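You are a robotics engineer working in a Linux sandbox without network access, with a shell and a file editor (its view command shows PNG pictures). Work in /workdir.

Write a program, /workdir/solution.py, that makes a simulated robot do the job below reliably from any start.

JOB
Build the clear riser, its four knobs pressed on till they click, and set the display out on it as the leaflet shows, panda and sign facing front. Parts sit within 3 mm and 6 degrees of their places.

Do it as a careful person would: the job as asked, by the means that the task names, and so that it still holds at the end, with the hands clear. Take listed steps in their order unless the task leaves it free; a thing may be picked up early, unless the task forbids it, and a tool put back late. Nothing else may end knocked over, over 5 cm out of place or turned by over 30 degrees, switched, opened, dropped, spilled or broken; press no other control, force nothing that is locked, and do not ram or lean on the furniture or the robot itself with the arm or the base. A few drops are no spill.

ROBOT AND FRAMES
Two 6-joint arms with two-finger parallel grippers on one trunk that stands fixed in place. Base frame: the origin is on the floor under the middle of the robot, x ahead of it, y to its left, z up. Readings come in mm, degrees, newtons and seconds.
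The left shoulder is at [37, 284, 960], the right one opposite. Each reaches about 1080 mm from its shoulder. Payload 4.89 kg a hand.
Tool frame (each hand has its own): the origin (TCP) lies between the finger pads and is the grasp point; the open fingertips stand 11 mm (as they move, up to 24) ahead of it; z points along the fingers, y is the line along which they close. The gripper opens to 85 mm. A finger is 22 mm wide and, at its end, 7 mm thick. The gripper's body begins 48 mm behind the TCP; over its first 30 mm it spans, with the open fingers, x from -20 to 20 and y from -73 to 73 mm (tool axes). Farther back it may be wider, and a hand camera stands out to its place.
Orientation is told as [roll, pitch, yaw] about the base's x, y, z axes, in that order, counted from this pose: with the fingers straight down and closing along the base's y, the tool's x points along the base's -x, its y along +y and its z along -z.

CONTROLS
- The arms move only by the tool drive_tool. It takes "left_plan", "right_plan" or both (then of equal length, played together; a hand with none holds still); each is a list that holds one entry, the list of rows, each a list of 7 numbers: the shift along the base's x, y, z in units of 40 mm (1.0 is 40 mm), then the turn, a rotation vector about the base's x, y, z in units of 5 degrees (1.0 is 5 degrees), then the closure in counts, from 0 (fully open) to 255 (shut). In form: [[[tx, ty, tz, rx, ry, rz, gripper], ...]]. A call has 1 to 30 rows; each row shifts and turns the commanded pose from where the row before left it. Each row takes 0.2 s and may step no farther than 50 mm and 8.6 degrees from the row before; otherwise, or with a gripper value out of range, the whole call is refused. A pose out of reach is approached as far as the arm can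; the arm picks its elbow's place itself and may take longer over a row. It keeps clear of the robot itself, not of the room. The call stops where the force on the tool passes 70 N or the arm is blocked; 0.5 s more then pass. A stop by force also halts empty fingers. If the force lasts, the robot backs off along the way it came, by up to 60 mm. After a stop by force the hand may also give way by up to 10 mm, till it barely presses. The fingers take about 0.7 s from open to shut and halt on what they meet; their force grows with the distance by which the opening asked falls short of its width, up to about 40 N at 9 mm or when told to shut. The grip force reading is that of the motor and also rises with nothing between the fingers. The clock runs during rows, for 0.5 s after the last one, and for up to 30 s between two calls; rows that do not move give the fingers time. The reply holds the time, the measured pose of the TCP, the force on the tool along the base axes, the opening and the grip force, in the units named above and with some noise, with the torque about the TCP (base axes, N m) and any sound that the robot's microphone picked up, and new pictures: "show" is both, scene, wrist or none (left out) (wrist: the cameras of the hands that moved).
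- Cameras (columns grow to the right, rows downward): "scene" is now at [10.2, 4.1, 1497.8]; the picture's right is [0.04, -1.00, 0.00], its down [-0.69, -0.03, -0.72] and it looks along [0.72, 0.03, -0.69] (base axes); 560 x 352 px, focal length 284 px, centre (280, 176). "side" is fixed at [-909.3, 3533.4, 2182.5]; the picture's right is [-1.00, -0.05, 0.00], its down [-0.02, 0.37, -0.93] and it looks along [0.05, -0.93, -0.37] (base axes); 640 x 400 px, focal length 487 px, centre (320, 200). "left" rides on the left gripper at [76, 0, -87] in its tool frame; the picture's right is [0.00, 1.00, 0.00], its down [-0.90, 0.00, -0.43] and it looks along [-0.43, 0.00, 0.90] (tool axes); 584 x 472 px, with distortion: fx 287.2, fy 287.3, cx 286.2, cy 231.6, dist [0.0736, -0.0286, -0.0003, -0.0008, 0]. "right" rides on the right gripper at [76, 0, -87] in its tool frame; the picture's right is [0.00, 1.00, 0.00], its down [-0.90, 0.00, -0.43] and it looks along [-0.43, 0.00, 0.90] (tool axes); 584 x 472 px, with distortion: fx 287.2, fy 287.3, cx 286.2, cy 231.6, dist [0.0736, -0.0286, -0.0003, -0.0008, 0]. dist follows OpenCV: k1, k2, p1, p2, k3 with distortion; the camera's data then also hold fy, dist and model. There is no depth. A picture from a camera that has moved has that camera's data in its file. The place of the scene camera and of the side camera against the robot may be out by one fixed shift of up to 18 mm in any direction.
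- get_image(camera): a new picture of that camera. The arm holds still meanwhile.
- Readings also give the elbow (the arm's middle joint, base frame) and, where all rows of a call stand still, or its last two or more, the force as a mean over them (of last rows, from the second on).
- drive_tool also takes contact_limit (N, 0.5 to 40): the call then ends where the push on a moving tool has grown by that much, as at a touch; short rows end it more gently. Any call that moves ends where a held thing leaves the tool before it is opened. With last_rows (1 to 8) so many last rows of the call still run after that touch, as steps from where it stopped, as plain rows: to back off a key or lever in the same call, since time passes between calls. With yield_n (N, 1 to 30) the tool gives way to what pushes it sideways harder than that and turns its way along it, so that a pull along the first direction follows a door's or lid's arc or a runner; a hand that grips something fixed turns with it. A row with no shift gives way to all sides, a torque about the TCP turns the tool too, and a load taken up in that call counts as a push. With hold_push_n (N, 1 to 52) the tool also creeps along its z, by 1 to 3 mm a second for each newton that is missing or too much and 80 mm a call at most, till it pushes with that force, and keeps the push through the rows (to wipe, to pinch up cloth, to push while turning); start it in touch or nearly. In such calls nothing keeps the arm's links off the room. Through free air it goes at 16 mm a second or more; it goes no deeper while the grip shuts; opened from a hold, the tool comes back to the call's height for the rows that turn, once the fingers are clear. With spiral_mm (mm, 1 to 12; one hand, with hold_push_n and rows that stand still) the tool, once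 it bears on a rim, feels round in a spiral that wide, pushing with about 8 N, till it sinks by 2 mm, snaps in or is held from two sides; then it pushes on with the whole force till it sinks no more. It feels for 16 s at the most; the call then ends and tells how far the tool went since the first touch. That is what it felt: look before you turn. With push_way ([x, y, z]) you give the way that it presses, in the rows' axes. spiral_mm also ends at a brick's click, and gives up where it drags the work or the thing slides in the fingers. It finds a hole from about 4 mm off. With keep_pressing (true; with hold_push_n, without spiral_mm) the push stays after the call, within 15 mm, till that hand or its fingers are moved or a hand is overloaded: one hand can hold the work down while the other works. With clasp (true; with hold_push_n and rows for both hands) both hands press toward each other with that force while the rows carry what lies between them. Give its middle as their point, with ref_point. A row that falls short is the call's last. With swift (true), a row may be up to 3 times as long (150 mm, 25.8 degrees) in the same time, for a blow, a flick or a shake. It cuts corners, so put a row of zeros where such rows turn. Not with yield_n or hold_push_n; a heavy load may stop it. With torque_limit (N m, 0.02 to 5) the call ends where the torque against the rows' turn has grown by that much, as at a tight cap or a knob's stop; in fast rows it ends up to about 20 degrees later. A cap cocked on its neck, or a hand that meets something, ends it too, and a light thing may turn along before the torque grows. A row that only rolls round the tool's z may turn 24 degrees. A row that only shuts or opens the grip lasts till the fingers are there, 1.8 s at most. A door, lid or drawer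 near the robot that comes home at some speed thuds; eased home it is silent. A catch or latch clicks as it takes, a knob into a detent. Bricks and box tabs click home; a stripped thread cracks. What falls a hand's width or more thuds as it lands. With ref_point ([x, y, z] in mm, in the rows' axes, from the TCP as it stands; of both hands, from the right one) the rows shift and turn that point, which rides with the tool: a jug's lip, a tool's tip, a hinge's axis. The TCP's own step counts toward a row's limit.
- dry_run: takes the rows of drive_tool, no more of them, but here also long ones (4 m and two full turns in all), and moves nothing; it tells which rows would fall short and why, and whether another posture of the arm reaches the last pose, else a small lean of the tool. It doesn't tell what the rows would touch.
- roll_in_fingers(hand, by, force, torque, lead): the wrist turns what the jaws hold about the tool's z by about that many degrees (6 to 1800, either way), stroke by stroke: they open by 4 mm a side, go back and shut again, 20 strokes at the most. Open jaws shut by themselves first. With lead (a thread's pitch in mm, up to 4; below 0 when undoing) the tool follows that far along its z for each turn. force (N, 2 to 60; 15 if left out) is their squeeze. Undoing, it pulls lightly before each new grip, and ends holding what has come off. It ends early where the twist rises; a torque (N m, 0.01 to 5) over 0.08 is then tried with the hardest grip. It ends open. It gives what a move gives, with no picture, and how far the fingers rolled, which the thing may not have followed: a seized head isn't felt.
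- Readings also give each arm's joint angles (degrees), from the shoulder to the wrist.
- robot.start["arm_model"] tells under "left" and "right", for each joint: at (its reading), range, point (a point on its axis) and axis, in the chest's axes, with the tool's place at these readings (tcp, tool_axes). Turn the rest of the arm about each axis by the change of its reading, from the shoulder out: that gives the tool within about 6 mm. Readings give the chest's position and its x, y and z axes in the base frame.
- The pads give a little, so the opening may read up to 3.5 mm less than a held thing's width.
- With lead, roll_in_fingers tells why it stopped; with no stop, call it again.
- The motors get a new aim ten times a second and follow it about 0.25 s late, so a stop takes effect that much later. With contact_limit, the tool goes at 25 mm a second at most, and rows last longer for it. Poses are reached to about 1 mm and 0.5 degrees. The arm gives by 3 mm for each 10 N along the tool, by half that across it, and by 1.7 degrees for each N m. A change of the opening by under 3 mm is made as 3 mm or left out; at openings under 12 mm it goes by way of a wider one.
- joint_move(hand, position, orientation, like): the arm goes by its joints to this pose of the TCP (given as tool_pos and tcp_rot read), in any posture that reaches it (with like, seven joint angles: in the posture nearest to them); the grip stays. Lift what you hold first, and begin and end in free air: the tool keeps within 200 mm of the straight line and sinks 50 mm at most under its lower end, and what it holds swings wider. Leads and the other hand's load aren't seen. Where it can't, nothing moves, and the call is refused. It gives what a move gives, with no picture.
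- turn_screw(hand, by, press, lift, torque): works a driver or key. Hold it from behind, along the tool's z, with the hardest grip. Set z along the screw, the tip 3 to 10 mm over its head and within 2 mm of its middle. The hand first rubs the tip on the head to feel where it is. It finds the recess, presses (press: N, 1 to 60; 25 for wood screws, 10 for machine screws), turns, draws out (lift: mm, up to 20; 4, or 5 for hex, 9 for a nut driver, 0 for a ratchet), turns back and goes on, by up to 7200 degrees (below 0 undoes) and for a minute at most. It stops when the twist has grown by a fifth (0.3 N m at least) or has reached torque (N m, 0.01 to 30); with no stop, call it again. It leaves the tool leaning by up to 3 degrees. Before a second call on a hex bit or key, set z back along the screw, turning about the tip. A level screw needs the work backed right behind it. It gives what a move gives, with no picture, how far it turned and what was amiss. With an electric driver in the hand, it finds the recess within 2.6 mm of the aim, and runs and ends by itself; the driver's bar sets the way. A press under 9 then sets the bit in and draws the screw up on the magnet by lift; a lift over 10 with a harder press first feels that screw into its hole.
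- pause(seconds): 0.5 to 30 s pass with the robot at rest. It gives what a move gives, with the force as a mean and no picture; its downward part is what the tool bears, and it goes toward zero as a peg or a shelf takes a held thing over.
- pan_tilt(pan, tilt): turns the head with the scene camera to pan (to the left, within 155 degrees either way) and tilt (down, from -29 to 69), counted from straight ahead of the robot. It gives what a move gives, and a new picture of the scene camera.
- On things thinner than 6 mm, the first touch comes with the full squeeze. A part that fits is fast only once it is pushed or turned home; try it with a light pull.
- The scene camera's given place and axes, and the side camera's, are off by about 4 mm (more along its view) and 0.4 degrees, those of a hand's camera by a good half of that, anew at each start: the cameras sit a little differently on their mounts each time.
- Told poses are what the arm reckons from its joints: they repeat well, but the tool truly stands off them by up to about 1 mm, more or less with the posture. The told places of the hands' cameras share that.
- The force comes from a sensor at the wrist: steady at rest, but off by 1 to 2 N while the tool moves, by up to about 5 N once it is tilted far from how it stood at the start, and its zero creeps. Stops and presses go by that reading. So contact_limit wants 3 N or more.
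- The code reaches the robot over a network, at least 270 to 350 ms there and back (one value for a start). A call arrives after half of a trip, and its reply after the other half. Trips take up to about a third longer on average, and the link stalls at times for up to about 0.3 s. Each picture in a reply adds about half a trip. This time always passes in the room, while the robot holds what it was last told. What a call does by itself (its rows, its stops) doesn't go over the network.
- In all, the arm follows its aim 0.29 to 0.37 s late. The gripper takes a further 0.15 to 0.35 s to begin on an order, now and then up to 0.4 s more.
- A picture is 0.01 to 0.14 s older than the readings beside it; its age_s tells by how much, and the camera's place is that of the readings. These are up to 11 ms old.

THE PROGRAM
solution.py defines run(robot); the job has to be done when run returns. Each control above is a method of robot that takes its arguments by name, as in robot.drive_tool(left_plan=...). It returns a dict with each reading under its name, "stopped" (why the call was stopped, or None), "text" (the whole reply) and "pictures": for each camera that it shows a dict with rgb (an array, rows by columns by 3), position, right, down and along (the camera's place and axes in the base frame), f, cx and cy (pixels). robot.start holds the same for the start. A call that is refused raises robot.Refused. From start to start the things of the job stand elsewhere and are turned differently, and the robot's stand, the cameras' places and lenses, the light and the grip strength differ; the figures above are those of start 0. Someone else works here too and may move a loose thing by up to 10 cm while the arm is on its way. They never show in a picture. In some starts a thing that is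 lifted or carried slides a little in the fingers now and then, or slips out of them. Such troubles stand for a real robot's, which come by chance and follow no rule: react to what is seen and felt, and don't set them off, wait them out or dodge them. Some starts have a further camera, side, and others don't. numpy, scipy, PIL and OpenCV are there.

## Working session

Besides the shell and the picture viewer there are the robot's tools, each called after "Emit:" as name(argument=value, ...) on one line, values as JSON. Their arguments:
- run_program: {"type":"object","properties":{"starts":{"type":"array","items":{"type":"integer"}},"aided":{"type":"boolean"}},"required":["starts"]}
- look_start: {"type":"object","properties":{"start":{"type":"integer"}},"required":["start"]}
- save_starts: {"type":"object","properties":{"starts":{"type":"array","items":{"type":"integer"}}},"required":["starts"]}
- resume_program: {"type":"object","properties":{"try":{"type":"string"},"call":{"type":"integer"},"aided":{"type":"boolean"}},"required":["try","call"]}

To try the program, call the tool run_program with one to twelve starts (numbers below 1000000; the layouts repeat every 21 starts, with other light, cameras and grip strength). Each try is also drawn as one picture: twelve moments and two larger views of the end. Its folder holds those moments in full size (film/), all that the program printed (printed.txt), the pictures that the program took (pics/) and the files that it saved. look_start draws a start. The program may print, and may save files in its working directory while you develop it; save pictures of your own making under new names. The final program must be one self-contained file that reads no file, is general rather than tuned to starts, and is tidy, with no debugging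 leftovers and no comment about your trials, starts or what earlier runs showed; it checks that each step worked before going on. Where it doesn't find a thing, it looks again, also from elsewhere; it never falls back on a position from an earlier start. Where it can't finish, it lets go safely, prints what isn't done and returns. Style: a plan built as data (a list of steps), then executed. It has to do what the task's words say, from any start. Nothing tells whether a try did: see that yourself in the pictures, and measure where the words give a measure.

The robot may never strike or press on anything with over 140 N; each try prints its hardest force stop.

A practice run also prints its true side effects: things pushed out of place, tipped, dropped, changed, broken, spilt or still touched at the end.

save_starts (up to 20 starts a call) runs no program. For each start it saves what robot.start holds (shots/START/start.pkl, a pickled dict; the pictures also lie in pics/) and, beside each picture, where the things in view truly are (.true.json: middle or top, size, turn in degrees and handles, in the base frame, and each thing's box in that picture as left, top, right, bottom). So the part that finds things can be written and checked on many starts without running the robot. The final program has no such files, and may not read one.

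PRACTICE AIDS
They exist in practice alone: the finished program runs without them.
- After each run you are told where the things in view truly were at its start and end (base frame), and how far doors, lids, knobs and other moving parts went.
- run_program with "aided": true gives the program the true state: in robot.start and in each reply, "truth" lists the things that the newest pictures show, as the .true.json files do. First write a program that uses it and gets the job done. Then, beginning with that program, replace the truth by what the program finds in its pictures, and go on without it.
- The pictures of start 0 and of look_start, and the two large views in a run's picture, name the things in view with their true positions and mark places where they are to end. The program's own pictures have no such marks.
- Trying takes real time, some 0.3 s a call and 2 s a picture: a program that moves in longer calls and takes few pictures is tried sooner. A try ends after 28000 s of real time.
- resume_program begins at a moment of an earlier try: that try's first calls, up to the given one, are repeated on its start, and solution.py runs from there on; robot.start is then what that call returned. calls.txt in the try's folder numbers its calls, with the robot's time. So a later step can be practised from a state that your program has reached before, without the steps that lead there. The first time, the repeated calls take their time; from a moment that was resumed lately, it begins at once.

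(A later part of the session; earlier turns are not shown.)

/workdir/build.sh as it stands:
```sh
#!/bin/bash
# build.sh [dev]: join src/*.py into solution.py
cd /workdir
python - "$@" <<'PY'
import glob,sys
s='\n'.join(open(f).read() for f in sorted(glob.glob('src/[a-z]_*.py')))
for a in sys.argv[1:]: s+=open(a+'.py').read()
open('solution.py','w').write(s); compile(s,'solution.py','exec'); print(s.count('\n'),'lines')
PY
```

```bash
cd /workdir && d=$(ls -d runs/*_start6 | tail -1); echo $d; grep -v "refine\|discover\|look p" $d/log.txt | grep "PRINT\|identify\|plan\|hold_push_n.: 5\|TOUCH\|Error\|line" | cut -c1-190; python rs.py 024_start59 57 x11
```

```text
runs/038_start6
 428.9   identify post True lying 0 [915.9 144.8 747.5] -77.9 err [-0.6 -0.4  0.5] yaw -0.0 tilt 90.0/90 0.8s
 444.8   #19 l 16 d [ -0.1  -0.3 -36.4] g 255 {'contact_limit': 4} -> [905.9, 201.2, 781.6] F [0.2, -0.3, 0.8] w 0.0 32.7 stopped in row 15: TOUCH
 447.6   #20 l 9 d [-9.  15.6  0. ] g 255 {'hold_push_n': 5} -> [897.4, 215.7, 781.5] F [1.1, -2.8, 3.6] w 0.0 33.1 
 469.2   identify post True lying 0 [920.4 148.7 747.5] -77.9 err [-0.7 -0.6  0.5] yaw 0.0 tilt 90.0/90 0.9s
 488.8   #32 l 30 d [   0.4    0.3 -113.9] g 255 {'contact_limit': 4} -> [895.0, 201.4, 781.3] F [-0.1, -0.5, 0.9] w 0.0 34.4 stopped in row 29: TOUCH
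 491.6   #33 l 9 d [-9.  15.6  0. ] g 255 {'hold_push_n': 5} -> [886.8, 215.9, 781.1] F [0.4, -3.6, 6.1] w 0.0 34.4 
 512.2   identify post True lying 0 [914.3 164.7 747.5] -77.9 err [-0.1 -1.2  0.5] yaw 0.0 tilt 90.0/90 1.0s
 512.2   plan post lying 0 [914.3 164.7 747.5] -> [878.  152.3 747. ] L c16.7 w15 o22 | lean 40 roll -67 spare 171 | lean 50 roll -77 spare 26 0.2s
 549.0 PRINT done
 549.0 PRINT GRADE BAD post far y0 t0; BAD post far y0 t0; BAD post far y0 t0; BAD tin far y0 t0; BAD tin far y0 t0; BAD tin far y0 t0; knob unseen; knob unseen; knob unseen; knob unseen; si
2207 lines
resume at call 173 stand post 4 in the plinth
```

```bash
cd /workdir && ls && wc -l src/*.py && cat build.sh
```

```text
ba.py
ba2.py
base.py
both.sh
build.sh
cal0.pkl
cal0b.pkl
dev.py
drop.py
droppost.py
dump.py
e1.py
e2.py
ed.py
ex.py
f2.py
f3.py
f4.py
fit.py
fr.py
id014.pkl
kin.py
lens010.pkl
lg.py
lg.sh
m1.py
m2.py
m3.py
meas.py
mock.py
mont.py
off.py
ortho.py
pics
pr.sh
r1.py
r2.py
r3.py
r4.py
rs.py
runs
sh.py
shots
shp.py
solution.py
src
src_010
src_013
src_015
src_017
src_023
src_025
src_028
src_032
src_037
start0
t1.py
t10.py
t11.py
t12.py
t13.py
t14.py
t15.py
t16.py
t17.py
t18.py
t19.py
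t2.py
t20.py
t21.py
t22.py
t23.py
t24.py
t25.py
t26.py
t27.py
t28.py
t29.py
t3.py
t30.py
t31.py
t32.py
t33.py
t34.py
t35.py
t36.py
t37.py
t38.py
t39.py
t4.py
t40.py
t41.py
t42.py
t43.py
t44.py
t45.py
t46.py
t47.py
t48.py
t49.py
t5.py
t50.py
t51.py
t52.py
t53.py
t54.py
t55.py
t56.py
t57.py
t58.py
t59.py
t6.py
t60.py
t61.py
t62.py
t63.py
t64.py
t65.py
t7.py
t8.py
t9.py
tumb.py
tv.py
v
worlds.pkl
x1.py
x10.py
x11.py
x2.py
x3.py
x4.py
x5.py
x6.py
x7.py
x8.py
x9.py
  121 src/a_geometry.py
  355 src/b_shapes.py
  465 src/c_vision.py
  270 src/d_space.py
   97 src/e_hands.py
  195 src/f_scene.py
  596 src/g_job.py
 2099 total
#!/bin/bash
# build.sh [dev]: join src/*.py into solution.py
cd /workdir
python - "$@" <<'PY'
import glob,sys
s='\n'.join(open(f).read() for f in sorted(glob.glob('src/[a-z]_*.py')))
for a in sys.argv[1:]: s+=open(a+'.py').read()
open('solution.py','w').write(s); compile(s,'solution.py','exec'); print(s.count('\n'),'lines')
PY
```

```bash
cd /workdir && cat src/g_job.py
```

```text
# ------------------------------------------------------------------------------------- the job

OVERVIEW = {1: [(620, 480, 0), (830, 420, -8), (700, 150, -3)],
            -1: [(720, -450, -3), (830, -200, -8), (620, -80, 0)]}
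# Where along the deck the camera looks, from how far, and the tool's yaw and pitch.
CALIBRATION = [(110, 260, -70, 0), (110, 185, -40, 8), (-80, 185, -40, -8), (-80, 260, 20, 0),
               (-80, 185, 70, 8), (110, 185, 70, -8), (110, 260, 130, 0), (20, 200, 140, -12)]
HIGH = TABLE + 170                              # the fingers pass over any loose thing from here
PEGS = ["post", *[f"{colour} tin" for colour in SOCKETS]]     # these can stick in their holes
# Aims at a hole and then, in two rings, around it.
FEELERS = [radius * about(Z, angle)[:3, 0] for radius, count in ((0, 1), (1.4, 6), (2.7, 12))
           for angle in np.arange(count) * 360 / count]


class Failure(Exception):
    """The job cannot go on."""


class Job:
    """The robot's skills, and what it knows."""

    def __init__(self, robot):
        self.hands = {1: Hand(robot, "left", 1), -1: Hand(robot, "right", -1)}
        self.scene, self.first_views = Scene(), []
        self.placed, self.clicked = {}, set()

    # ---- moving about

    def travel(self, hand, goal, gap=25):
        """Bring the hand, with what it holds, over the goal and clear of everything."""
        body = np.vstack([gripper_skin(round(opening)) for opening in (hand.opening, hand.asked)])
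        if hand.held:
            load = thing_skin(hand.held.shape)
            body = np.vstack([body, np.c_[apply(inverse(hand.grasp), load[:, :3]), load[:, 3]]])
        carried = self.scene.riders(hand.held) if hand.held else []
        relief = Relief([thing for thing in self.scene.things if thing not in carried])
        path = relief.route(hand.side, hand.tool, goal, body, gap)
        hand.go(path[:2] + path[3::2] + path[-1:], 20 if hand.held else 49)

    def park(self, hand):
        rest = tool_pose((630, 520 * hand.side, 1060), (0, 0, 0))
        if length(place_of(hand.tool) - place_of(rest)) > 10:
            self.travel(hand, rest)

    def use(self, side):
        """The hand of this side, once the other one is out of its way."""
        self.park(self.hands[-side])
        return self.hands[side]

    def view_from(self, hand, pose):
        self.travel(hand, pose)
        return hand.look()

    def overview(self, side):
        hand = self.use(side)
        return [self.view_from(hand, tool_pose((x, y, 1080), (0, pitch, 0)))
                for x, y, pitch in OVERVIEW[side]]

    def look_around(self, point, distance, pitch, yaws):
        """Views of a point from several sides."""
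        busy = [side for side, hand in self.hands.items() if hand.held]
        hand = self.use(busy[0] if busy else 1 if point[1] > 0 else -1)
        if not busy:
            hand.asked = OPEN
        return [self.view_from(hand, vantage(point, distance, (0, pitch, yaw))) for yaw in yaws]

    # ---- finding things

    def survey(self):
        views = self.first_views = []
        for side, hand in self.hands.items():
            views += self.overview(side)
            hand.lens.grey = balance(views[-3:])
        self.scene.sides = ConvexHull(table_outline(views)).equations
        self.scene.things = [Thing(kind, frame(), lost=True) for kind in INVENTORY]
        for thing in self.scene.things:
            thing.lost = not self.scene.discover(thing, views)

    def list_parts(self):
        """Add the posts, which stand in their rack, and the sign, which stands in its holder."""
        rack, holder = self.scene.one("rack"), self.scene.one("sign in holder")
        front = 0 if holder.pose[0, 1] > 0 else 180
        self.scene.things += [Thing("sign", holder.pose @ level(0, 0, 6, front), holder, 12)]
        self.scene.things += [Thing("post", rack.pose @ level(x, y, 5), rack, 13)
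                              for x, y in RACK_HOLES]

    def lookouts(self, last):
        """Ever more views in which to search, each with how far from the last place to do so."""
        if self.scene.inland(last) > -50:
            yield self.look_around(last, 330, -5, (-60, 0, 60)), 220
        yield self.overview(1) + self.overview(-1), np.inf
        for y, x in product((-420, -140, 140, 420), (700, 950)):
            yield self.look_around(np.array([x, y, TABLE]), 330, -10, (-100, 100)), np.inf

    def search(self, thing):
        """Look for a lost thing: on the seats that it may still be on, around where it was,
        and then all over the table."""
        last, mistaken = thing.centre * (1, 1, 0) + TABLE * Z, []
        for hand in self.hands.values():
            if hand.tool[2, 3] < HIGH:
                self.travel(hand, raised(hand.tool, HIGH - hand.tool[2, 3]))
        for seat in thing.seats:
            near = length(place_of(seat.pose)[:2] - last[:2]) < 100
            if near and (seat.rim or thing.kind not in PORTABLE):
                seat.receive(thing)
                if self.inspect(thing):
                    return
        for views, within in self.lookouts(last):
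            for _ in range(3):
                if not self.scene.discover(thing, views, thing.shape.rests, last, within, mistaken):
                    break
                mistaken.append(thing.centre)
                if self.examine(thing):
                    return
        raise Failure(f"the {thing.kind} is nowhere to be seen")

    def inspect(self, thing):
        """Whether close views show the thing on its seat, or aslant in the mouth of it."""
        views = self.look_around(thing.centre, 190 + thing.shape.radius / 2, -15, (-50, 50))
        if thing.on:
            self.see(thing.on, *views)
        if not self.sits(thing, views) and thing.kind in PEGS:
            thing.lost = not self.scene.stuck(thing, views)
        return not thing.lost

    def examine(self, thing):
        """Whether close views from all round show the thing; they tell how it rests."""
        thing.lost = False
        stance = (170, 0) if thing.kind == "post" else (min(130 + 2 * thing.shape.radius, 330), -18)
        views = self.look_around(thing.centre, *stance, (-120, -40, 40, 120))
        thing.lost = not self.scene.identify(thing, views)
        return not thing.lost

    def sits(self, thing, views):
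        """Whether the views show the thing on the seat that it was given."""
        seat = thing.pose
        thing.lost = not self.scene.confirm(thing, views)
        if thing.rim and thing.kind != "deck":
            thing.pose = seat
        return not thing.lost

    def see(self, thing, *views):
        """Update the pose of a thing that should be in the views."""
        if not self.scene.confirm(thing, views):
            thing.lose()
            raise Setback(f"the {thing.kind} is not where it was")

    def glance(self, hand, thing):
        """Update the pose of what is under the hand, from higher up if too little of it shows."""
        here, view = hand.tool, hand.look()
        if not [self.scene.confirm(body, [view]) for body in thing.stack][-1]:
            view = self.view_from(hand, raised(here, 110))
            self.see(thing.stack[-1], view)
            self.travel(hand, here, 16)
        return view

    def look_about(self, point):
        """Check that the things on the table around a point still stand where they did."""
        views = self.look_around(point, 330, -5, (-60, 0, 60))
        for thing in self.scene.without():
            near = not (thing.on or thing.measured) and length(thing.centre - point) < 170
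            if near and not self.scene.confirm(thing, views):
                thing.lose()

    def look_at_ends(self, thing, hand):
        ends = apply(thing.pose, [(-110, 20, 20), (110, 20, 20)])
        return [self.view_from(hand, vantage(end, 270, (0, -5, 0))) for end in ends]

    def measure(self, side=1):
        """Fix the pose of the plinth, along with all that is set in it."""
        plinth = self.scene.one("plinth")
        views = self.look_at_ends(self.scene.one("deck") if self.scene.one("deck").on else plinth,
                                  self.use(side))
        self.see(plinth, *views)
        plinth.measured = True
        return views

    def calibrate(self, side):
        deck, hand = self.scene.one("deck"), self.use(side)
        middle = deck.centre * (1, 1, 0) + TABLE * Z
        views = [self.view_from(hand, vantage(middle + side * along * Y, far, (0, pitch, -side * yaw)))
                 for along, far, yaw, pitch in CALIBRATION]
        self.scene.sharpen(deck, views, (12, 8, 5))
        if calibrate(deck, views, self.scene.without(deck)) < 1000:
            hand.lens.error = np.zeros(7)
            deck.lose()
            raise Setback("the pictures of the deck disagree")

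    def review(self):
        """Go over the first pictures again, now that the cameras are known better."""
        for view in self.first_views:
            view.correct()
        for thing in self.scene.without(self.scene.one("deck")):
            if thing.on is None:
                self.scene.confirm(thing, self.first_views)

    # ---- taking, carrying and setting down

    def plan(self, thing, goal, start=None):
        """The best move of a thing to the goal, from where it is or from another pose."""
        others = self.scene.without(*self.scene.riders(thing))
        if start is not None:
            thing = Thing(thing.kind, start)
        before = Relief(others if thing.kind == "plinth" else others + self.scene.riders(thing))
        return choose_move(thing, goal, before, Relief(others), handles(thing.kind, thing.rest))

    def take(self, thing, move):
        hand = self.use(move.side)
        hand.asked, planned = move.opening, thing.pose
        self.travel(hand, planned @ move.grasp)
        seen = thing.stack[-1]
        if seen.kind != "post":             # a lying post hardly shows from here
            self.glance(hand, thing)
        if not close(thing.pose, planned, 12):
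            raise Setback(f"the {thing.kind} has moved")
        grip = thing.pose @ move.grasp
        thing.misses += 1
        if hand.lower(grip, limit=6) > 2.5:
            self.look_about(thing.centre)
            thing.lose()
            raise Setback(f"the fingers met something above the {thing.kind}")
        hand.move_fingers(move.handle.width - move.handle.squeeze)
        if abs(hand.opening - move.handle.width) > min(move.handle.squeeze - 1.3, 3.5):
            hand.move_fingers(move.opening)
            self.travel(hand, hand.tool)
            thing.lose()
            raise Setback(f"the fingers did not close on the {thing.kind} as they should")
        miss = inverse(grip) @ hand.tool
        hand.grasp = move.grasp @ frame(place_of(miss) * (1, 0, 1))
        hand.held, hand.handle, hand.tries = thing, move.handle, 0
        if seen.kind == "sign in holder":
            seen.kind = "holder"
        thing.seats = [thing.seat]
        thing.attach(None)
        thing.rim, thing.measured, thing.misses = 0, False, 0
        return hand

    def release(self, hand):
        hand.held, width = None, hand.opening
        hand.move_fingers(width + hand.handle.gap)
        if hand.opening < width + 2.5:
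            hand.move_fingers(width + hand.handle.gap + 4)
        self.travel(hand, hand.tool)

    def insert(self, hand, goal, rim):
        """Lower the held thing into its hole or onto its peg, feeling round for it if need be."""
        def height():
            return hand.tool[2, 3] - (goal @ hand.grasp)[2, 3]

        def sink(offset):
            hand.lower(frame(offset) @ goal @ hand.grasp, rim + 8)
            if height() > 3 and hand.press(8) < 5 and height() > 1:     # it is on its way in
                hand.lower(raised(hand.tool, -height()), rim)
            return height() < 3

        if sink(FEELERS[0]):
            return
        # It has missed, or it has slid down in the fingers: a touch beside the seat tells which.
        hand.rise(rim + 6)
        beside = frame(6 * hand.tool[:3, 1] + rim * Z) @ goal
        slid = max(hand.lower(beside @ hand.grasp, 45), 0)
        hand.grasp = raised(hand.grasp, slid)
        for offset in FEELERS:
            hand.rise(max(rim - height(), 0) + 5)
            if sink(offset):
                return
        raise Setback(f"the {hand.held.kind} does not go down into its place")

    def set_down(self, hand, seat):
        """Bring the held thing to the seat, let go of it there and look at it."""
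        thing = self.use(hand.side).held
        if seat.rim or not close(thing.pose, seat.pose, 8):     # else it is only slid into place
            self.travel(hand, seat.pose @ hand.grasp, np.clip(hand.slack() + 5, 18, 52))
            if thing.kind == "deck":
                best_fit(thing, raised(thing.pose, [0, -6, -12, -18]), [hand.look()], [])
                hand.grasp = inverse(thing.pose) @ hand.tool
            elif seat.base:
                self.glance(hand, seat.base)
        hand.clicked = False
        if seat.rim:
            self.insert(hand, seat.pose, seat.rim)
        else:
            hand.lower(raised(seat.pose @ hand.grasp, hand.handle.hover), 10)
        if hand.clicked:
            self.clicked.add(thing)
        seat.receive(thing)
        self.release(hand)
        if not self.check(hand, thing):
            raise Setback(f"the {thing.kind} is not where it was put")

    def check(self, hand, thing):
        """Whether a thing that the hand has just let go of is where it should be."""
        if thing.on is None:
            return self.examine(thing)
        if thing.kind == "deck":
            seat, views = thing.seat, self.look_at_ends(thing, hand)
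            thing.lost = not best_fit(thing, raised(thing.pose, [0, 6, 12]), views, [])
            if seat.holds(thing):
                seat.receive(thing)
        elif thing.kind == "sign":
            view = self.view_from(hand, vantage(thing.centre, 190, (0, -20, 0)))
            if self.sits(thing, [view]):
                read_sign(thing, view)
        else:
            self.sits(thing, [self.glance(hand, thing.on)])
        return not thing.lost

    def deliver(self, hand):
        """Set the held thing down: on its goal or, after two tries, back where it came from;
        failing that too, on whatever is under it."""
        thing, choice = hand.held, hand.tries // 2
        hand.tries += 1
        if choice < len(thing.seats):
            self.set_down(hand, thing.seats[choice])
            return
        height = apply(thing.pose, thing.shape.points)[:, 2].min() - TABLE
        hand.lower(raised(hand.tool, -height))
        self.release(hand)
        thing.lost = True

    def carry(self, thing, move, seat):
        hand = self.take(thing, move)
        thing.seats.insert(0, Seat(seat.base, seat.place @ move.spin, seat.rim))
        self.deliver(hand)

    def transfer(self, thing, seat):
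        """Move the thing to the seat if that can be done at once, else to a spot on the way.
        A thing that has fallen over is first stood up, if it can stand."""
        fallen = thing.rest != "upright" and thing.shape.rests[0] == "upright"
        if thing.kind == "sign" and thing.pose[2, 1] > 0.5:     # face down, it goes in backwards
            seat = Seat(seat.base, seat.place @ about(Z, 180), seat.rim)
        move = None if fallen else self.plan(thing, seat.pose)
        if move and thing.kind == "deck":
            self.measure(move.side)
        if move:
            self.carry(thing, move, seat)
        elif not self.relay(thing, None if fallen else seat.pose):
            self.clear_around(thing)

    def relay(self, thing, goal=None, reserved=()):
        """Carry the thing to a free spot on the table, if there is one from which it can get to
        the goal or, without one, onto its feet. Tells whether there was."""
        near = thing.centre if goal is None else place_of(goal)
        spots = list(islice(self.scene.free_spots(thing, near, reserved), 10))
        rests = [rest for rest in thing.shape.rests if rest in ("upright", *LYING)]
        for rest, spot, yaw in product(rests[:1] if thing.rest == "upright" else rests,
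                                       spots, (-90, 0, 90, 180)):
            seat = Seat(None, level(*spot, yaw) @ thing.shape.resting(rest))
            move = self.plan(thing, seat.pose)
            goals = level(*spot, [-90, 0, 90, 180]) if goal is None else [goal]
            if move and any(self.plan(thing, onward, seat.pose) for onward in goals):
                self.carry(thing, move, seat)
                return True
        return False

    # ---- making room

    def clear(self, blockers, room):
        """Carry one of the blockers out of the room that a thing needs; tells whether it could."""
        return any(self.relay(blocker, reserved=room) for blocker in blockers)

    def clear_around(self, thing):
        """Make room for the fingers: move the nearest loose thing, or else draw this one clear."""
        gaps = {other: length(other.centre - thing.centre) - other.shape.radius - thing.shape.radius
                for other in self.scene.without(thing) if other.loose}
        near = [other for other in sorted(gaps, key=gaps.get) if gaps[other] < 45]
        room = [Thing(thing.kind, pose) for pose in level(*grid((-50, 50), (-50, 50), 0)) @ thing.pose]
        if self.clear(near, room):
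            return
        way = self.scene.way_out(thing)
        if way is None:
            raise Failure(f"there is no way to get at the {thing.kind}")
        self.touch(thing).drag(18 * way)
        self.examine(thing)

    def touch(self, thing):
        """Set the shut fingertips of a hand on top of the thing."""
        relief = Relief(self.scene.without(thing))
        move = choose_move(thing, thing.pose, relief, relief, [top_of(thing.kind, thing.rest)])
        if move is None:
            raise Failure(f"there is no way to reach the {thing.kind}")
        hand = self.use(move.side)
        hand.asked, hand.clicked = 0, False
        self.travel(hand, thing.pose @ move.grasp)
        if thing.rim:
            self.glance(hand, thing.on)
        if abs(hand.lower(raised(thing.pose @ move.grasp, -8), 16) - 8) > (4 if thing.rim else 7.5):
            thing.lose()
            raise Setback(f"the fingertips do not bear on the {thing.kind}")
        return hand

    def slide(self, thing, goals, costs):
        """Drag the thing over the table to the cheapest goal, or clear one thing from its way."""
        share = np.linspace(0, 1, 25)
        index, bulge_x, bulge_y = grid(range(len(goals)), (0, -40, 40), (0, -50, 50, -100, 100))
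        places = np.linspace(place_of(thing.pose), place_of(goals[index]), 25, axis=1)
        places += np.c_[bulge_x, bulge_y, 0 * index][:, None] * np.sin(np.pi * share)[:, None]
        yaws = yaw_of(thing.pose) + np.outer(wrap(yaw_of(goals[index]) - yaw_of(thing.pose)), share)
        paths = frame(places) @ about(Z, yaws)
        others, blocked = self.scene.in_the_way(thing, paths[:, 2:], 7)
        movable = np.array([other.loose for other in others])
        cost = costs[index] + np.hypot(bulge_x, bulge_y) / 60 + blocked @ np.where(movable, 3, 100)
        cost += 0.7 * self.scene.in_the_way(thing, paths[:, -1:], 25)[1].sum(1)
        best = cost.argmin()
        path, blockers = paths[best], list(compress(others, blocked[best] & movable))
        if blocked[best].any():
            room = [Thing(thing.kind, pose) for pose in path[::3]]
            if (blocked[best] & ~movable).any() or not self.clear(blockers, room):
                raise Failure(f"there is no room to slide the {thing.kind}")
            return
        move = self.plan(thing, path[-1])
        if move is None:
            raise Failure(f"there is no way to take the {thing.kind}")
        hand = self.take(thing, move)
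        thing.seats = []
        drift = place_of(thing.pose) - place_of(path[0])
        hand.go(frame(np.outer(1 - share, drift))[1:] @ path[1:] @ hand.grasp, 12)
        self.release(hand)
        thing.pose = level(*thing.pose[:2, 3], TABLE, yaw_of(thing.pose))
        self.see(thing, self.view_from(hand, raised(hand.tool, 70)))

    # ---- the steps; those that return False have done a part of their work and are called again

    def park_deck(self):
        deck = self.scene.one("deck")
        yaw = -90 if deck.pose[0, 1] > 0 else 90
        spare = self.scene.inland(place_of(deck.pose) * X) - (30 if yaw < 0 else 42)
        if abs(spare) < 6 and abs(yaw_of(deck.pose) - yaw) < 2.5:
            return True
        sideways = np.arange(-60, 61, 20)
        self.slide(deck, level(deck.pose[0, 3] - spare, deck.pose[1, 3] + sideways, TABLE, yaw),
                   abs(sideways) / 40)
        return False

    def draw_plinth(self):
        plinth, deck = self.scene.one("plinth"), self.scene.one("deck")
        x = deck.pose[0, 3] + (182 if deck.pose[0, 1] > 0 else 165)
        ys = np.arange(-60, 141, 10)
        self.slide(plinth, level(x, ys, TABLE, -90), ((ys - 55) / 55) ** 2)
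        return bool(abs(plinth.pose[0, 3] - x) < 10 and abs(yaw_of(plinth.pose) + 90) < 5)

    def look_ahead(self, steps):
        """Bring forward any part that those set up before it would keep the hands from."""
        standing = [self.scene.one(kind) for kind in ("plinth", "rack", "leaflet")]
        now = Relief(standing)
        for kind, base, place, _ in (step.details for step in steps):
            for thing in self.scene.all(kind):
                if thing.loose and grasp_cost(thing, Relief(standing)) > grasp_cost(thing, now) + 12:
                    if not self.relay(thing, reserved=[thing, *standing]):
                        self.clear_around(thing)
                    return False
            under = next(thing for thing in standing if thing.kind == base)
            standing.append(Thing(kind, under.pose @ level(*place)))
        return True

    def put(self, kind, base, place, rim):
        seat = Seat(self.scene.one(base), level(*place), rim)
        taken = [thing for key, thing in self.placed.items() if key != (kind, place)]
        thing = min((thing for thing in self.scene.all(kind) if thing not in taken),
                    key=lambda thing: length(thing.centre - place_of(seat.pose)))
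        if not seat.holds(thing):
            self.transfer(thing, seat)
            return False
        self.placed[kind, place], thing.measured = thing, True
        return True

    def press_knob(self, kind, base, place, rim):
        if not self.put(kind, base, place, rim):
            return False
        knob = self.placed[kind, place]
        if knob in self.clicked:
            return True
        hand = self.touch(knob)
        for force in (20, 35, 50):
            reached = hand.press(force, 2)
            if hand.clicked:
                break
        self.travel(hand, hand.tool)
        if not hand.clicked and reached < 46:
            raise Setback("the knob has not clicked")
        return True

    def check_posts(self, steps):
        """Look at the posts again, for a jolt may unseat one, and put right any that need it."""
        if not all(self.inspect(post) for post in self.scene.all("post")):
            raise Setback("a post has left its hole")
        return all(step.action(self, *step.details) for step in steps)

    def look_over(self, steps):
        """Look at everything on the deck again, and go through these steps once more."""
        views = self.measure(1 if self.hands[1].tool[1, 3] < 400 else -1)
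        for thing in self.scene.riders(self.scene.one("deck"))[1:]:
            self.see(thing, *views)
        return all(step.action(self, *step.details) for step in steps)

    def finish(self):
        for hand in self.hands.values():
            self.park(hand)

    # ---- keeping at it

    def recover(self):
        """Find again what is lost, and set down what is still held."""
        for thing in self.scene.things:
            if thing.lost:
                self.search(thing)
        for hand in self.hands.values():
            if hand.held:
                self.deliver(hand)

    def attempt(self, step):
        for _ in range(20):
            try:
                self.recover()
                if step.action(self, *step.details) is not False:
                    return
            except Setback as setback:
                print(f"{step.title}: {setback}; trying again")
        raise Failure("too many attempts")

    def give_up(self):
        """Put back what is held and move the hands clear."""
        for hand in self.hands.values():
            hand.tries = max(hand.tries, 2)
            while hand.held and hand.tries < 8:
                with suppress(Setback):
                    self.deliver(hand)
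        with suppress(Setback):
            self.finish()


@dataclass(frozen=True)
class Step:
    title: str
    action: object
    details: tuple = ()


def put(title, kind, base, at, height, rim=0):
    return Step(title, Job.put, (kind, base, (*at, height), rim))


POST_FOOT = 7
LOOSE_KNOB = POST_FOOT + SHOULDER + DECK_TOP + 1.4
POSTS = [put(f"stand post {n} in the plinth", "post", "plinth", at, POST_FOOT, rim=13)
         for n, at in enumerate(POST_HOLES, 1)]
FRONT_ROW = [
    put("stand the sign in its slot", "sign", "plinth", SLOT, PLINTH_TOP, rim=12),
    *[put(f"set the {colour} tin in its socket", f"{colour} tin", "plinth", at, 6, rim=14)
      for colour, at in SOCKETS.items()],
]
DECK = put("lay the deck on the posts", "deck", "plinth", (0, 35.5), POST_FOOT + SHOULDER, rim=15)
KNOBS = [put(f"set knob {n} on its post", "knob", "plinth", at, LOOSE_KNOB, rim=8.5)
         for n, at in enumerate(POST_HOLES, 1)]
DISPLAY = [
    *[put(f"set the {kind} on its mark", kind, "deck", MARKS[kind], DECK_TOP)
      for kind in ("green tub", "red tub", "dish", "panda")],
    *[put(f"lay truffle {n} in the dish", "truffle", "dish", (0, y), DISH_FLOOR)
      for n, y in enumerate((0, 29, -29), 1)],
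]
PLAN = [
    Step("find the parts", Job.survey),
    Step("count the posts and the sign", Job.list_parts),
    Step("calibrate the right camera", Job.calibrate, (-1,)),
    Step("calibrate the left camera", Job.calibrate, (1,)),
    Step("place the parts more exactly", Job.review),
    Step("slide the deck to the table's edge", Job.park_deck),
    Step("draw the plinth within reach", Job.draw_plinth),
    Step("bring forward what the riser would shut off", Job.look_ahead,
         (POSTS + FRONT_ROW + [DECK] + KNOBS + DISPLAY,)),
    Step("measure the plinth", Job.measure),
    *POSTS,
    *FRONT_ROW,
    Step("check that the posts stand straight", Job.check_posts, (POSTS,)),
    DECK,
    *KNOBS,
    *[Step(f"press knob {n} till it clicks", Job.press_knob, step.details)
      for n, step in enumerate(KNOBS, 1)],
    Step("measure the riser", Job.measure),
    *DISPLAY,
    Step("look the display over", Job.look_over, (DISPLAY,)),
    Step("move the hands clear", Job.finish),
]


def run(robot):
    job = Job(robot)
    for index, step in enumerate(PLAN):
        try:
            job.attempt(step)
        except Failure as failure:
            job.give_up()
            print(f"Stopped: {failure}. Not done:", "; ".join(step.title for step in PLAN[index:]))
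            return
    print("The riser is built and the display is set out.")
```

Emit:
resume_program(try="024_start59", call=173, aided=true)

```text
start 59: the program ran to its end; ended at 943 s after 165 calls; force stops 0; side effects: none; picture: runs/039_start59/film.png
truly, at the start (base frame, mm): riser plinth middle [867.0, 47.0, 756.0], turned -90.0 degrees; riser post middle [972.0, 442.0, 801.0], turned -107.0 degrees; riser post middle [957.0, 396.0, 801.0], turned -107.0 degrees; riser post middle [943.0, 351.0, 801.0], turned -107.0 degrees; riser post middle [929.0, 305.0, 801.0], turned -107.0 degrees; clear riser deck middle [677.0, 39.0, 755.0], turned -91.0 degrees; small cocoa tub middle [1036.0, -65.0, 784.0], turned -69.0 degrees; small cocoa tub middle [1039.0, -158.0, 784.0], turned -139.0 degrees; panda ornament middle [703.0, -443.0, 780.0], turned -54.0 degrees; oblong sweet dish middle [857.0, -232.0, 750.0], turned -127.0 degrees; foil truffle middle [1008.0, -310.0, 750.0], turned -138.0 degrees; foil truffle middle [979.0, -374.0, 750.0], turned 77.0 degrees; foil truffle middle [700.0, -199.0, 750.0], turned -94.0 degrees; roast sample tin middle [679.0, 376.0, 771.0], turned 99.0 degrees; roast sample tin middle [743.0, 524.0, 771.0], turned -11.0 degrees; roast sample tin middle [686.0, 280.0, 771.0], turned 149.0 degrees
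truly, at the end (base frame, mm): riser plinth middle [805.0, 39.0, 756.0], turned -89.0 degrees; riser post middle [804.0, -125.0, 803.0], turned 11.0 degrees; riser post middle [800.0, 202.0, 803.0], turned -120.0 degrees; riser post middle [880.0, -124.0, 803.0], turned -150.0 degrees; riser post middle [876.0, 202.0, 803.0], turned -119.0 degrees; clear riser deck middle [620.0, 39.0, 755.0], turned -90.0 degrees; small cocoa tub middle [850.0, -390.0, 784.0], turned -90.0 degrees; small cocoa tub middle [1039.0, -158.0, 784.0], turned -139.0 degrees; panda ornament middle [703.0, -443.0, 780.0], turned -54.0 degrees; oblong sweet dish middle [857.0, -232.0, 750.0], turned -127.0 degrees; foil truffle middle [1008.0, -310.0, 750.0], turned -138.0 degrees; foil truffle middle [979.0, -374.0, 750.0], turned 77.0 degrees; foil truffle middle [700.0, -199.0, 750.0], turned -94.0 degrees; roast sample tin middle [679.0, 376.0, 771.0], turned 99.0 degrees; roast sample tin middle [743.0, 524.0, 771.0], turned -11.0 degrees; roast sample tin middle [686.0, 280.0, 771.0], turned 149.0 degrees
1 setbacks; ['done']
```

```bash
cd /workdir && cat runs/039_start59/log.txt | cut -c1-220 | tail -60; python rs.py 029_start86 131 x11
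```

```text
 820.8   #113 l 12 d [34.2  2.2 -0.3] g 165  -> [997.5, 270.5, 828.2] F [-0.3, 0.0, -0.1] w 30.1 0.1 
 822.1   #114 l 2 d [ 0.1 -0.1  0. ] g 165  -> [997.5, 270.4, 828.2] F [-0.3, -0.3, -0.2] w 30.1 0.1 
 825.8   #115 l 14 d [  0.3  -0.  -61.9] g 165 {'contact_limit': 6} -> [998.3, 270.4, 765.6] F [0.3, -0.1, 0.0] w 30.1 0.0 
 828.4   #116 l 4 d [0. 0. 0.] g 249  -> [998.2, 270.4, 765.6] F [-0.2, 0.0, 0.5] w 14.9 38.6 
 834.6   #117 l 26 d [-128.2  289.1   18. ] g 249  -> [869.5, 559.9, 783.5] F [0.3, -0.4, -0.8] w 14.9 38.5 
 835.9   #118 l 2 d [ 0.5 -0.4  0. ] g 249  -> [869.5, 559.9, 783.5] F [0.6, -0.5, -0.7] w 14.9 38.7 
 839.1   #119 l 10 d [  0.5  -0.4 -20. ] g 249 {'contact_limit': 4} -> [870.6, 558.7, 765.6] F [0.2, -0.2, 0.7] w 14.9 38.9 stopped in row 10: TOUCH
 841.1   #120 l 4 d [0. 0. 0.] g 189  -> [870.6, 558.7, 765.7] F [0.2, 0.2, 0.6] w 21.7 0.1 
 842.9   #121 l 4 d [ 0.   0.  39.3] g 189  -> [870.7, 558.7, 804.5] F [0.7, -0.3, -0.4] w 21.7 0.0 
 851.0   #122 l 30 d [ -1.9 -10.1   0.9] g 0  -> [868.0, 548.1, 805.8] F [-0.5, 0.3, -0.2] w 85.2 0.1 
 852.7   #123 l 4 d [-0.2 -1.1  8.1] g 0  -> [868.3, 547.6, 813.4] F [-0.6, 0.3, -0.7] w 85.2 0.0 
 852.7   look p039_examine_l 
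 857.4   #125 l 16 d [3.9 0.5 0.1] g 0  -> [871.4, 547.8, 813.6] F [0.1, 0.1, -0.7] w 85.2 0.1 
 857.4   look p040_examine_l 
 862.1   #127 l 16 d [ 0.8  4.1 -0.1] g 0  -> [872.5, 551.0, 813.6] F [-0.3, 0.3, -0.3] w 85.2 0.1 
 862.1   look p041_examine_l 
 866.7   #129 l 16 d [-4.   1.5 -0.1] g 0  -> [868.3, 552.6, 813.5] F [0.1, 0.1, -0.6] w 85.2 0.1 
 866.7   look p042_examine_l 
 866.7   identify post True lying 0 [870.  605.7 747.5] -90.0 err [-1.   0.1  0.5] yaw 0.0 tilt 90.0/90 0.7s
 866.7   plan post lying 0 [870.  605.7 747.5] -> [ 803.8 -123.7  747. ] L c10.3 w15 o30 | lean 50 roll -97 spare 113 | lean 40 roll -67 spare 95 0.3s
 875.9   #131 l 30 d [  1.5 -13.7  -8.5] g 165  -> [871.6, 538.4, 804.3] F [-0.2, 1.6, 2.7] w 30.1 0.2 
 877.7   #132 l 4 d [ 0.2 -1.5 -0.7] g 165  -> [872.3, 536.8, 803.9] F [-1.1, 1.7, 4.2] w 30.1 0.0 
 879.0   #133 l 2 d [-2.3  0.6  0. ] g 165  -> [869.2, 538.1, 804.0] F [-0.7, 1.5, 4.4] w 30.1 0.1 
 881.8   #134 l 9 d [  0.8  -0.7 -38.6] g 165 {'contact_limit': 6} -> [870.4, 536.8, 765.5] F [-1.1, 1.7, 4.4] w 30.1 0.0 
 884.1   #135 l 4 d [0. 0. 0.] g 249  -> [870.4, 536.8, 765.6] F [-1.0, 1.5, 4.8] w 14.9 39.6 
 891.1   #136 l 30 d [ -42.9 -412.4  107.4] g 249  -> [828.9, 122.8, 872.4] F [0.0, 0.1, -0.9] w 14.9 38.8 
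 895.3   #137 l 16 d [ -23.9 -230.   -24. ] g 249  -> [805.7, -107.0, 848.7] F [0.3, 0.4, -0.9] w 14.9 38.6 
 895.3   look p043_set_down_l held err [ 0.8  0.9 -0.6] yaw 0.0 tilt 0.2/0
 895.3   confirm plinth True n 208 share 0.57 like 0.02 [804.9  37.5 740. ] -89.4 err [-0.2 -1.5  0. ] yaw -0.4 tilt 0.0/0
 897.2   #139 l 2 d [-1.8 -0.4  0. ] g 249  -> [803.8, -107.9, 848.6] F [0.6, 0.4, -1.1] w 14.9 39.1 
 900.4   #140 l 19 d [  0.1   0.5 -34.7] g 249 {'contact_limit': 4} -> [803.7, -107.0, 828.4] F [0.5, -0.2, 0.9] w 14.9 38.8 stopped in row 12: TOUCH
 902.4   #141 l 5 d [0. 0. 0.] g 249 {'hold_push_n': 8} -> [803.9, -106.8, 828.3] F [-0.5, 0.6, 6.9] w 14.9 39.4 
 903.7   #142 l 2 d [0.  0.  1.2] g 249  -> [804.0, -107.0, 828.3] F [0.0, -0.2, 5.7] w 14.9 39.3 
 905.0   #143 l 2 d [0.  0.  0.9] g 249  -> [804.0, -107.0, 828.3] F [0.1, -0.4, 4.5] w 14.9 39.4 
 906.4   #144 l 2 d [ 0.  0. 19.] g 249  -> [803.7, -106.6, 844.6] F [0.4, -0.3, -1.1] w 14.9 39.0 
 907.7   #145 l 2 d [ 6.2 -0.7  0. ] g 249  -> [809.8, -107.9, 845.2] F [-0.2, -0.2, -1.2] w 14.9 38.8 
 911.6   #146 l 13 d [  0.1   0.6 -18.2] g 249 {'contact_limit': 4} -> [809.8, -106.8, 828.3] F [0.5, -0.6, 0.2] w 14.9 38.5 stopped in row 13: TOUCH
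 912.9   #147 l 2 d [0.  0.  5.6] g 249  -> [809.6, -107.2, 833.9] F [0.2, 0.0, -0.9] w 14.9 38.4 
 914.3   #148 l 2 d [-5.7 -0.2  0. ] g 249  -> [804.0, -107.2, 834.2] F [0.7, 0.1, -1.0] w 14.9 38.7 
 916.7   #149 l 15 d [ -0.1  -0.2 -20.3] g 249 {'contact_limit': 4} -> [803.8, -107.3, 828.4] F [0.4, -0.3, 0.7] w 14.9 38.8 stopped in row 8: TOUCH
 918.6   #150 l 5 d [0. 0. 0.] g 249 {'hold_push_n': 8} -> [803.9, -107.0, 828.3] F [-0.8, 0.5, 7.2] w 14.9 38.6 
 920.0   #151 l 2 d [0.  0.  1.3] g 249  -> [803.9, -107.2, 828.3] F [-0.6, -0.2, 5.8] w 14.9 38.8 
 921.3   #152 l 2 d [0. 0. 1.] g 249  -> [804.0, -107.3, 828.3] F [-0.2, -0.1, 4.2] w 14.9 39.0 
 922.7   #153 l 2 d [0.  0.  5.6] g 249  -> [804.3, -107.1, 832.1] F [0.3, -0.3, -1.3] w 14.9 38.9 
 924.0   #154 l 2 d [ 1.  -0.3  0. ] g 249  -> [805.2, -108.1, 832.0] F [0.0, -0.2, -1.2] w 14.9 38.6 
 926.3   #155 l 14 d [  0.1   0.7 -18.1] g 249 {'contact_limit': 4} -> [805.0, -107.1, 828.2] F [0.2, -0.3, 0.6] w 14.9 39.1 stopped in row 7: TOUCH
 928.2   #156 l 5 d [0. 0. 0.] g 249 {'hold_push_n': 8} -> [805.1, -106.8, 828.1] F [-0.8, 0.0, 6.9] w 14.9 38.7 
 929.6   #157 l 2 d [0.  0.  1.2] g 249  -> [805.1, -106.9, 828.2] F [-0.6, -0.2, 5.4] w 14.9 38.4 
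 930.9   #158 l 2 d [0.  0.  0.9] g 249  -> [805.1, -107.0, 828.2] F [-0.2, -0.1, 3.8] w 14.9 38.9 
 932.3   #159 l 2 d [0.  0.  5.7] g 249  -> [805.1, -107.1, 831.2] F [0.5, 0.1, -1.1] w 14.9 39.0 
 933.6   #160 l 2 d [-0.5  0.9  0. ] g 249  -> [805.1, -106.0, 832.0] F [0.3, 0.3, -1.3] w 14.9 38.6 
 937.2   #161 l 13 d [ -0.5  -0.2 -18.1] g 249 {'contact_limit': 4} -> [804.1, -105.9, 815.8] F [-0.2, 0.2, 2.6] w 14.9 38.9 
 939.4   #162 l 4 d [0. 0. 0.] g 189  -> [804.3, -105.9, 814.7] F [0.2, 0.4, 0.0] w 21.7 0.1 
 941.4   #163 l 5 d [ 0.   0.  96.2] g 189  -> [804.1, -106.1, 910.1] F [0.6, 0.2, -0.6] w 21.7 0.0 
 941.4   look p044_check_l 
 941.4   confirm plinth True n 260 share 0.65 like 0.18 [804.4  38.6 740. ] -89.4 err [-0.7 -0.4  0. ] yaw -0.4 tilt 0.0/0
 941.4   confirm post True n 121 share 0.72 like 0.05 [ 803.7 -123.9  747. ] -89.4 err [-0.3  1.1  0.6] yaw 0.0 tilt 0.0/0
 941.4 PRINT done
 941.4 END cpu 47 calls 164 pics 44
 941.4 PRINT GRADE BAD tin far y0 t0; BAD tin far y0 t0; BAD tin far y0 t0; knob unseen; knob unseen; knob unseen; knob unseen; sign unseen; BAD deck far y-1 t0; BAD tub far y-50 t0; BAD tub far y-50 t0; BAD panda far y3
2207 lines
resume at call 519 set the panda on its mark
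```

Emit:
resume_program(try="029_start86", call=519, aided=true)

```text
start 86: the program ran to its end; ended at 2928 s after 480 calls; force stops 0; side effects: none; picture: runs/040_start86/film.png
truly, at the start (base frame, mm): riser plinth middle [886.0, -51.0, 756.0], turned -95.0 degrees; riser post middle [924.0, 331.0, 801.0], turned -86.0 degrees; riser post middle [927.0, 283.0, 801.0], turned -86.0 degrees; riser post middle [930.0, 235.0, 801.0], turned -86.0 degrees; riser post middle [933.0, 187.0, 801.0], turned -86.0 degrees; clear riser deck middle [684.0, -63.0, 755.0], turned -95.0 degrees; small cocoa tub middle [868.0, -457.0, 784.0], turned 138.0 degrees; small cocoa tub middle [1133.0, -289.0, 784.0], turned 85.0 degrees; panda ornament middle [822.0, -323.0, 780.0], turned 153.0 degrees; oblong sweet dish middle [1026.0, -314.0, 750.0], turned 87.0 degrees; foil truffle middle [662.0, -339.0, 750.0], turned 154.0 degrees; foil truffle middle [755.0, -348.0, 750.0], turned -39.0 degrees; roast sample tin middle [681.0, 217.0, 771.0], turned -125.0 degrees; roast sample tin middle [940.0, 420.0, 771.0], turned 119.0 degrees; roast sample tin middle [774.0, 209.0, 771.0], turned 160.0 degrees; cocoa sign middle [716.0, -433.0, 776.0], turned -103.0 degrees
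truly, at the end (base frame, mm): riser plinth middle [806.0, -32.0, 756.0], turned -90.0 degrees; riser post middle [803.0, -195.0, 803.0], turned 123.0 degrees; riser post middle [804.0, 131.0, 803.0], turned -106.0 degrees; riser post middle [878.0, -195.0, 803.0], turned -136.0 degrees; riser post middle [880.0, 130.0, 803.0], turned -80.0 degrees; clear riser deck middle [841.0, -32.0, 860.0], turned -90.0 degrees; small cocoa tub middle [840.0, 80.0, 894.0], turned 90.0 degrees; small cocoa tub middle [840.0, 11.0, 894.0], turned 90.0 degrees; panda ornament middle [879.0, -247.0, 759.0], turned -85.0 degrees; oblong sweet dish middle [837.0, -136.0, 860.0], turned 90.0 degrees; foil truffle middle [866.0, -547.0, 750.0], turned -105.0 degrees; foil truffle middle [662.0, -339.0, 750.0], turned 154.0 degrees; foil truffle middle [755.0, -348.0, 750.0], turned -39.0 degrees; roast sample tin middle [747.0, 93.0, 777.0], turned -141.0 degrees; roast sample tin middle [747.0, 22.0, 777.0], turned 90.0 degrees; roast sample tin middle [747.0, -48.0, 777.0], turned 114.0 degrees
0 setbacks; ['Stopped there is no way to get at the panda']
```

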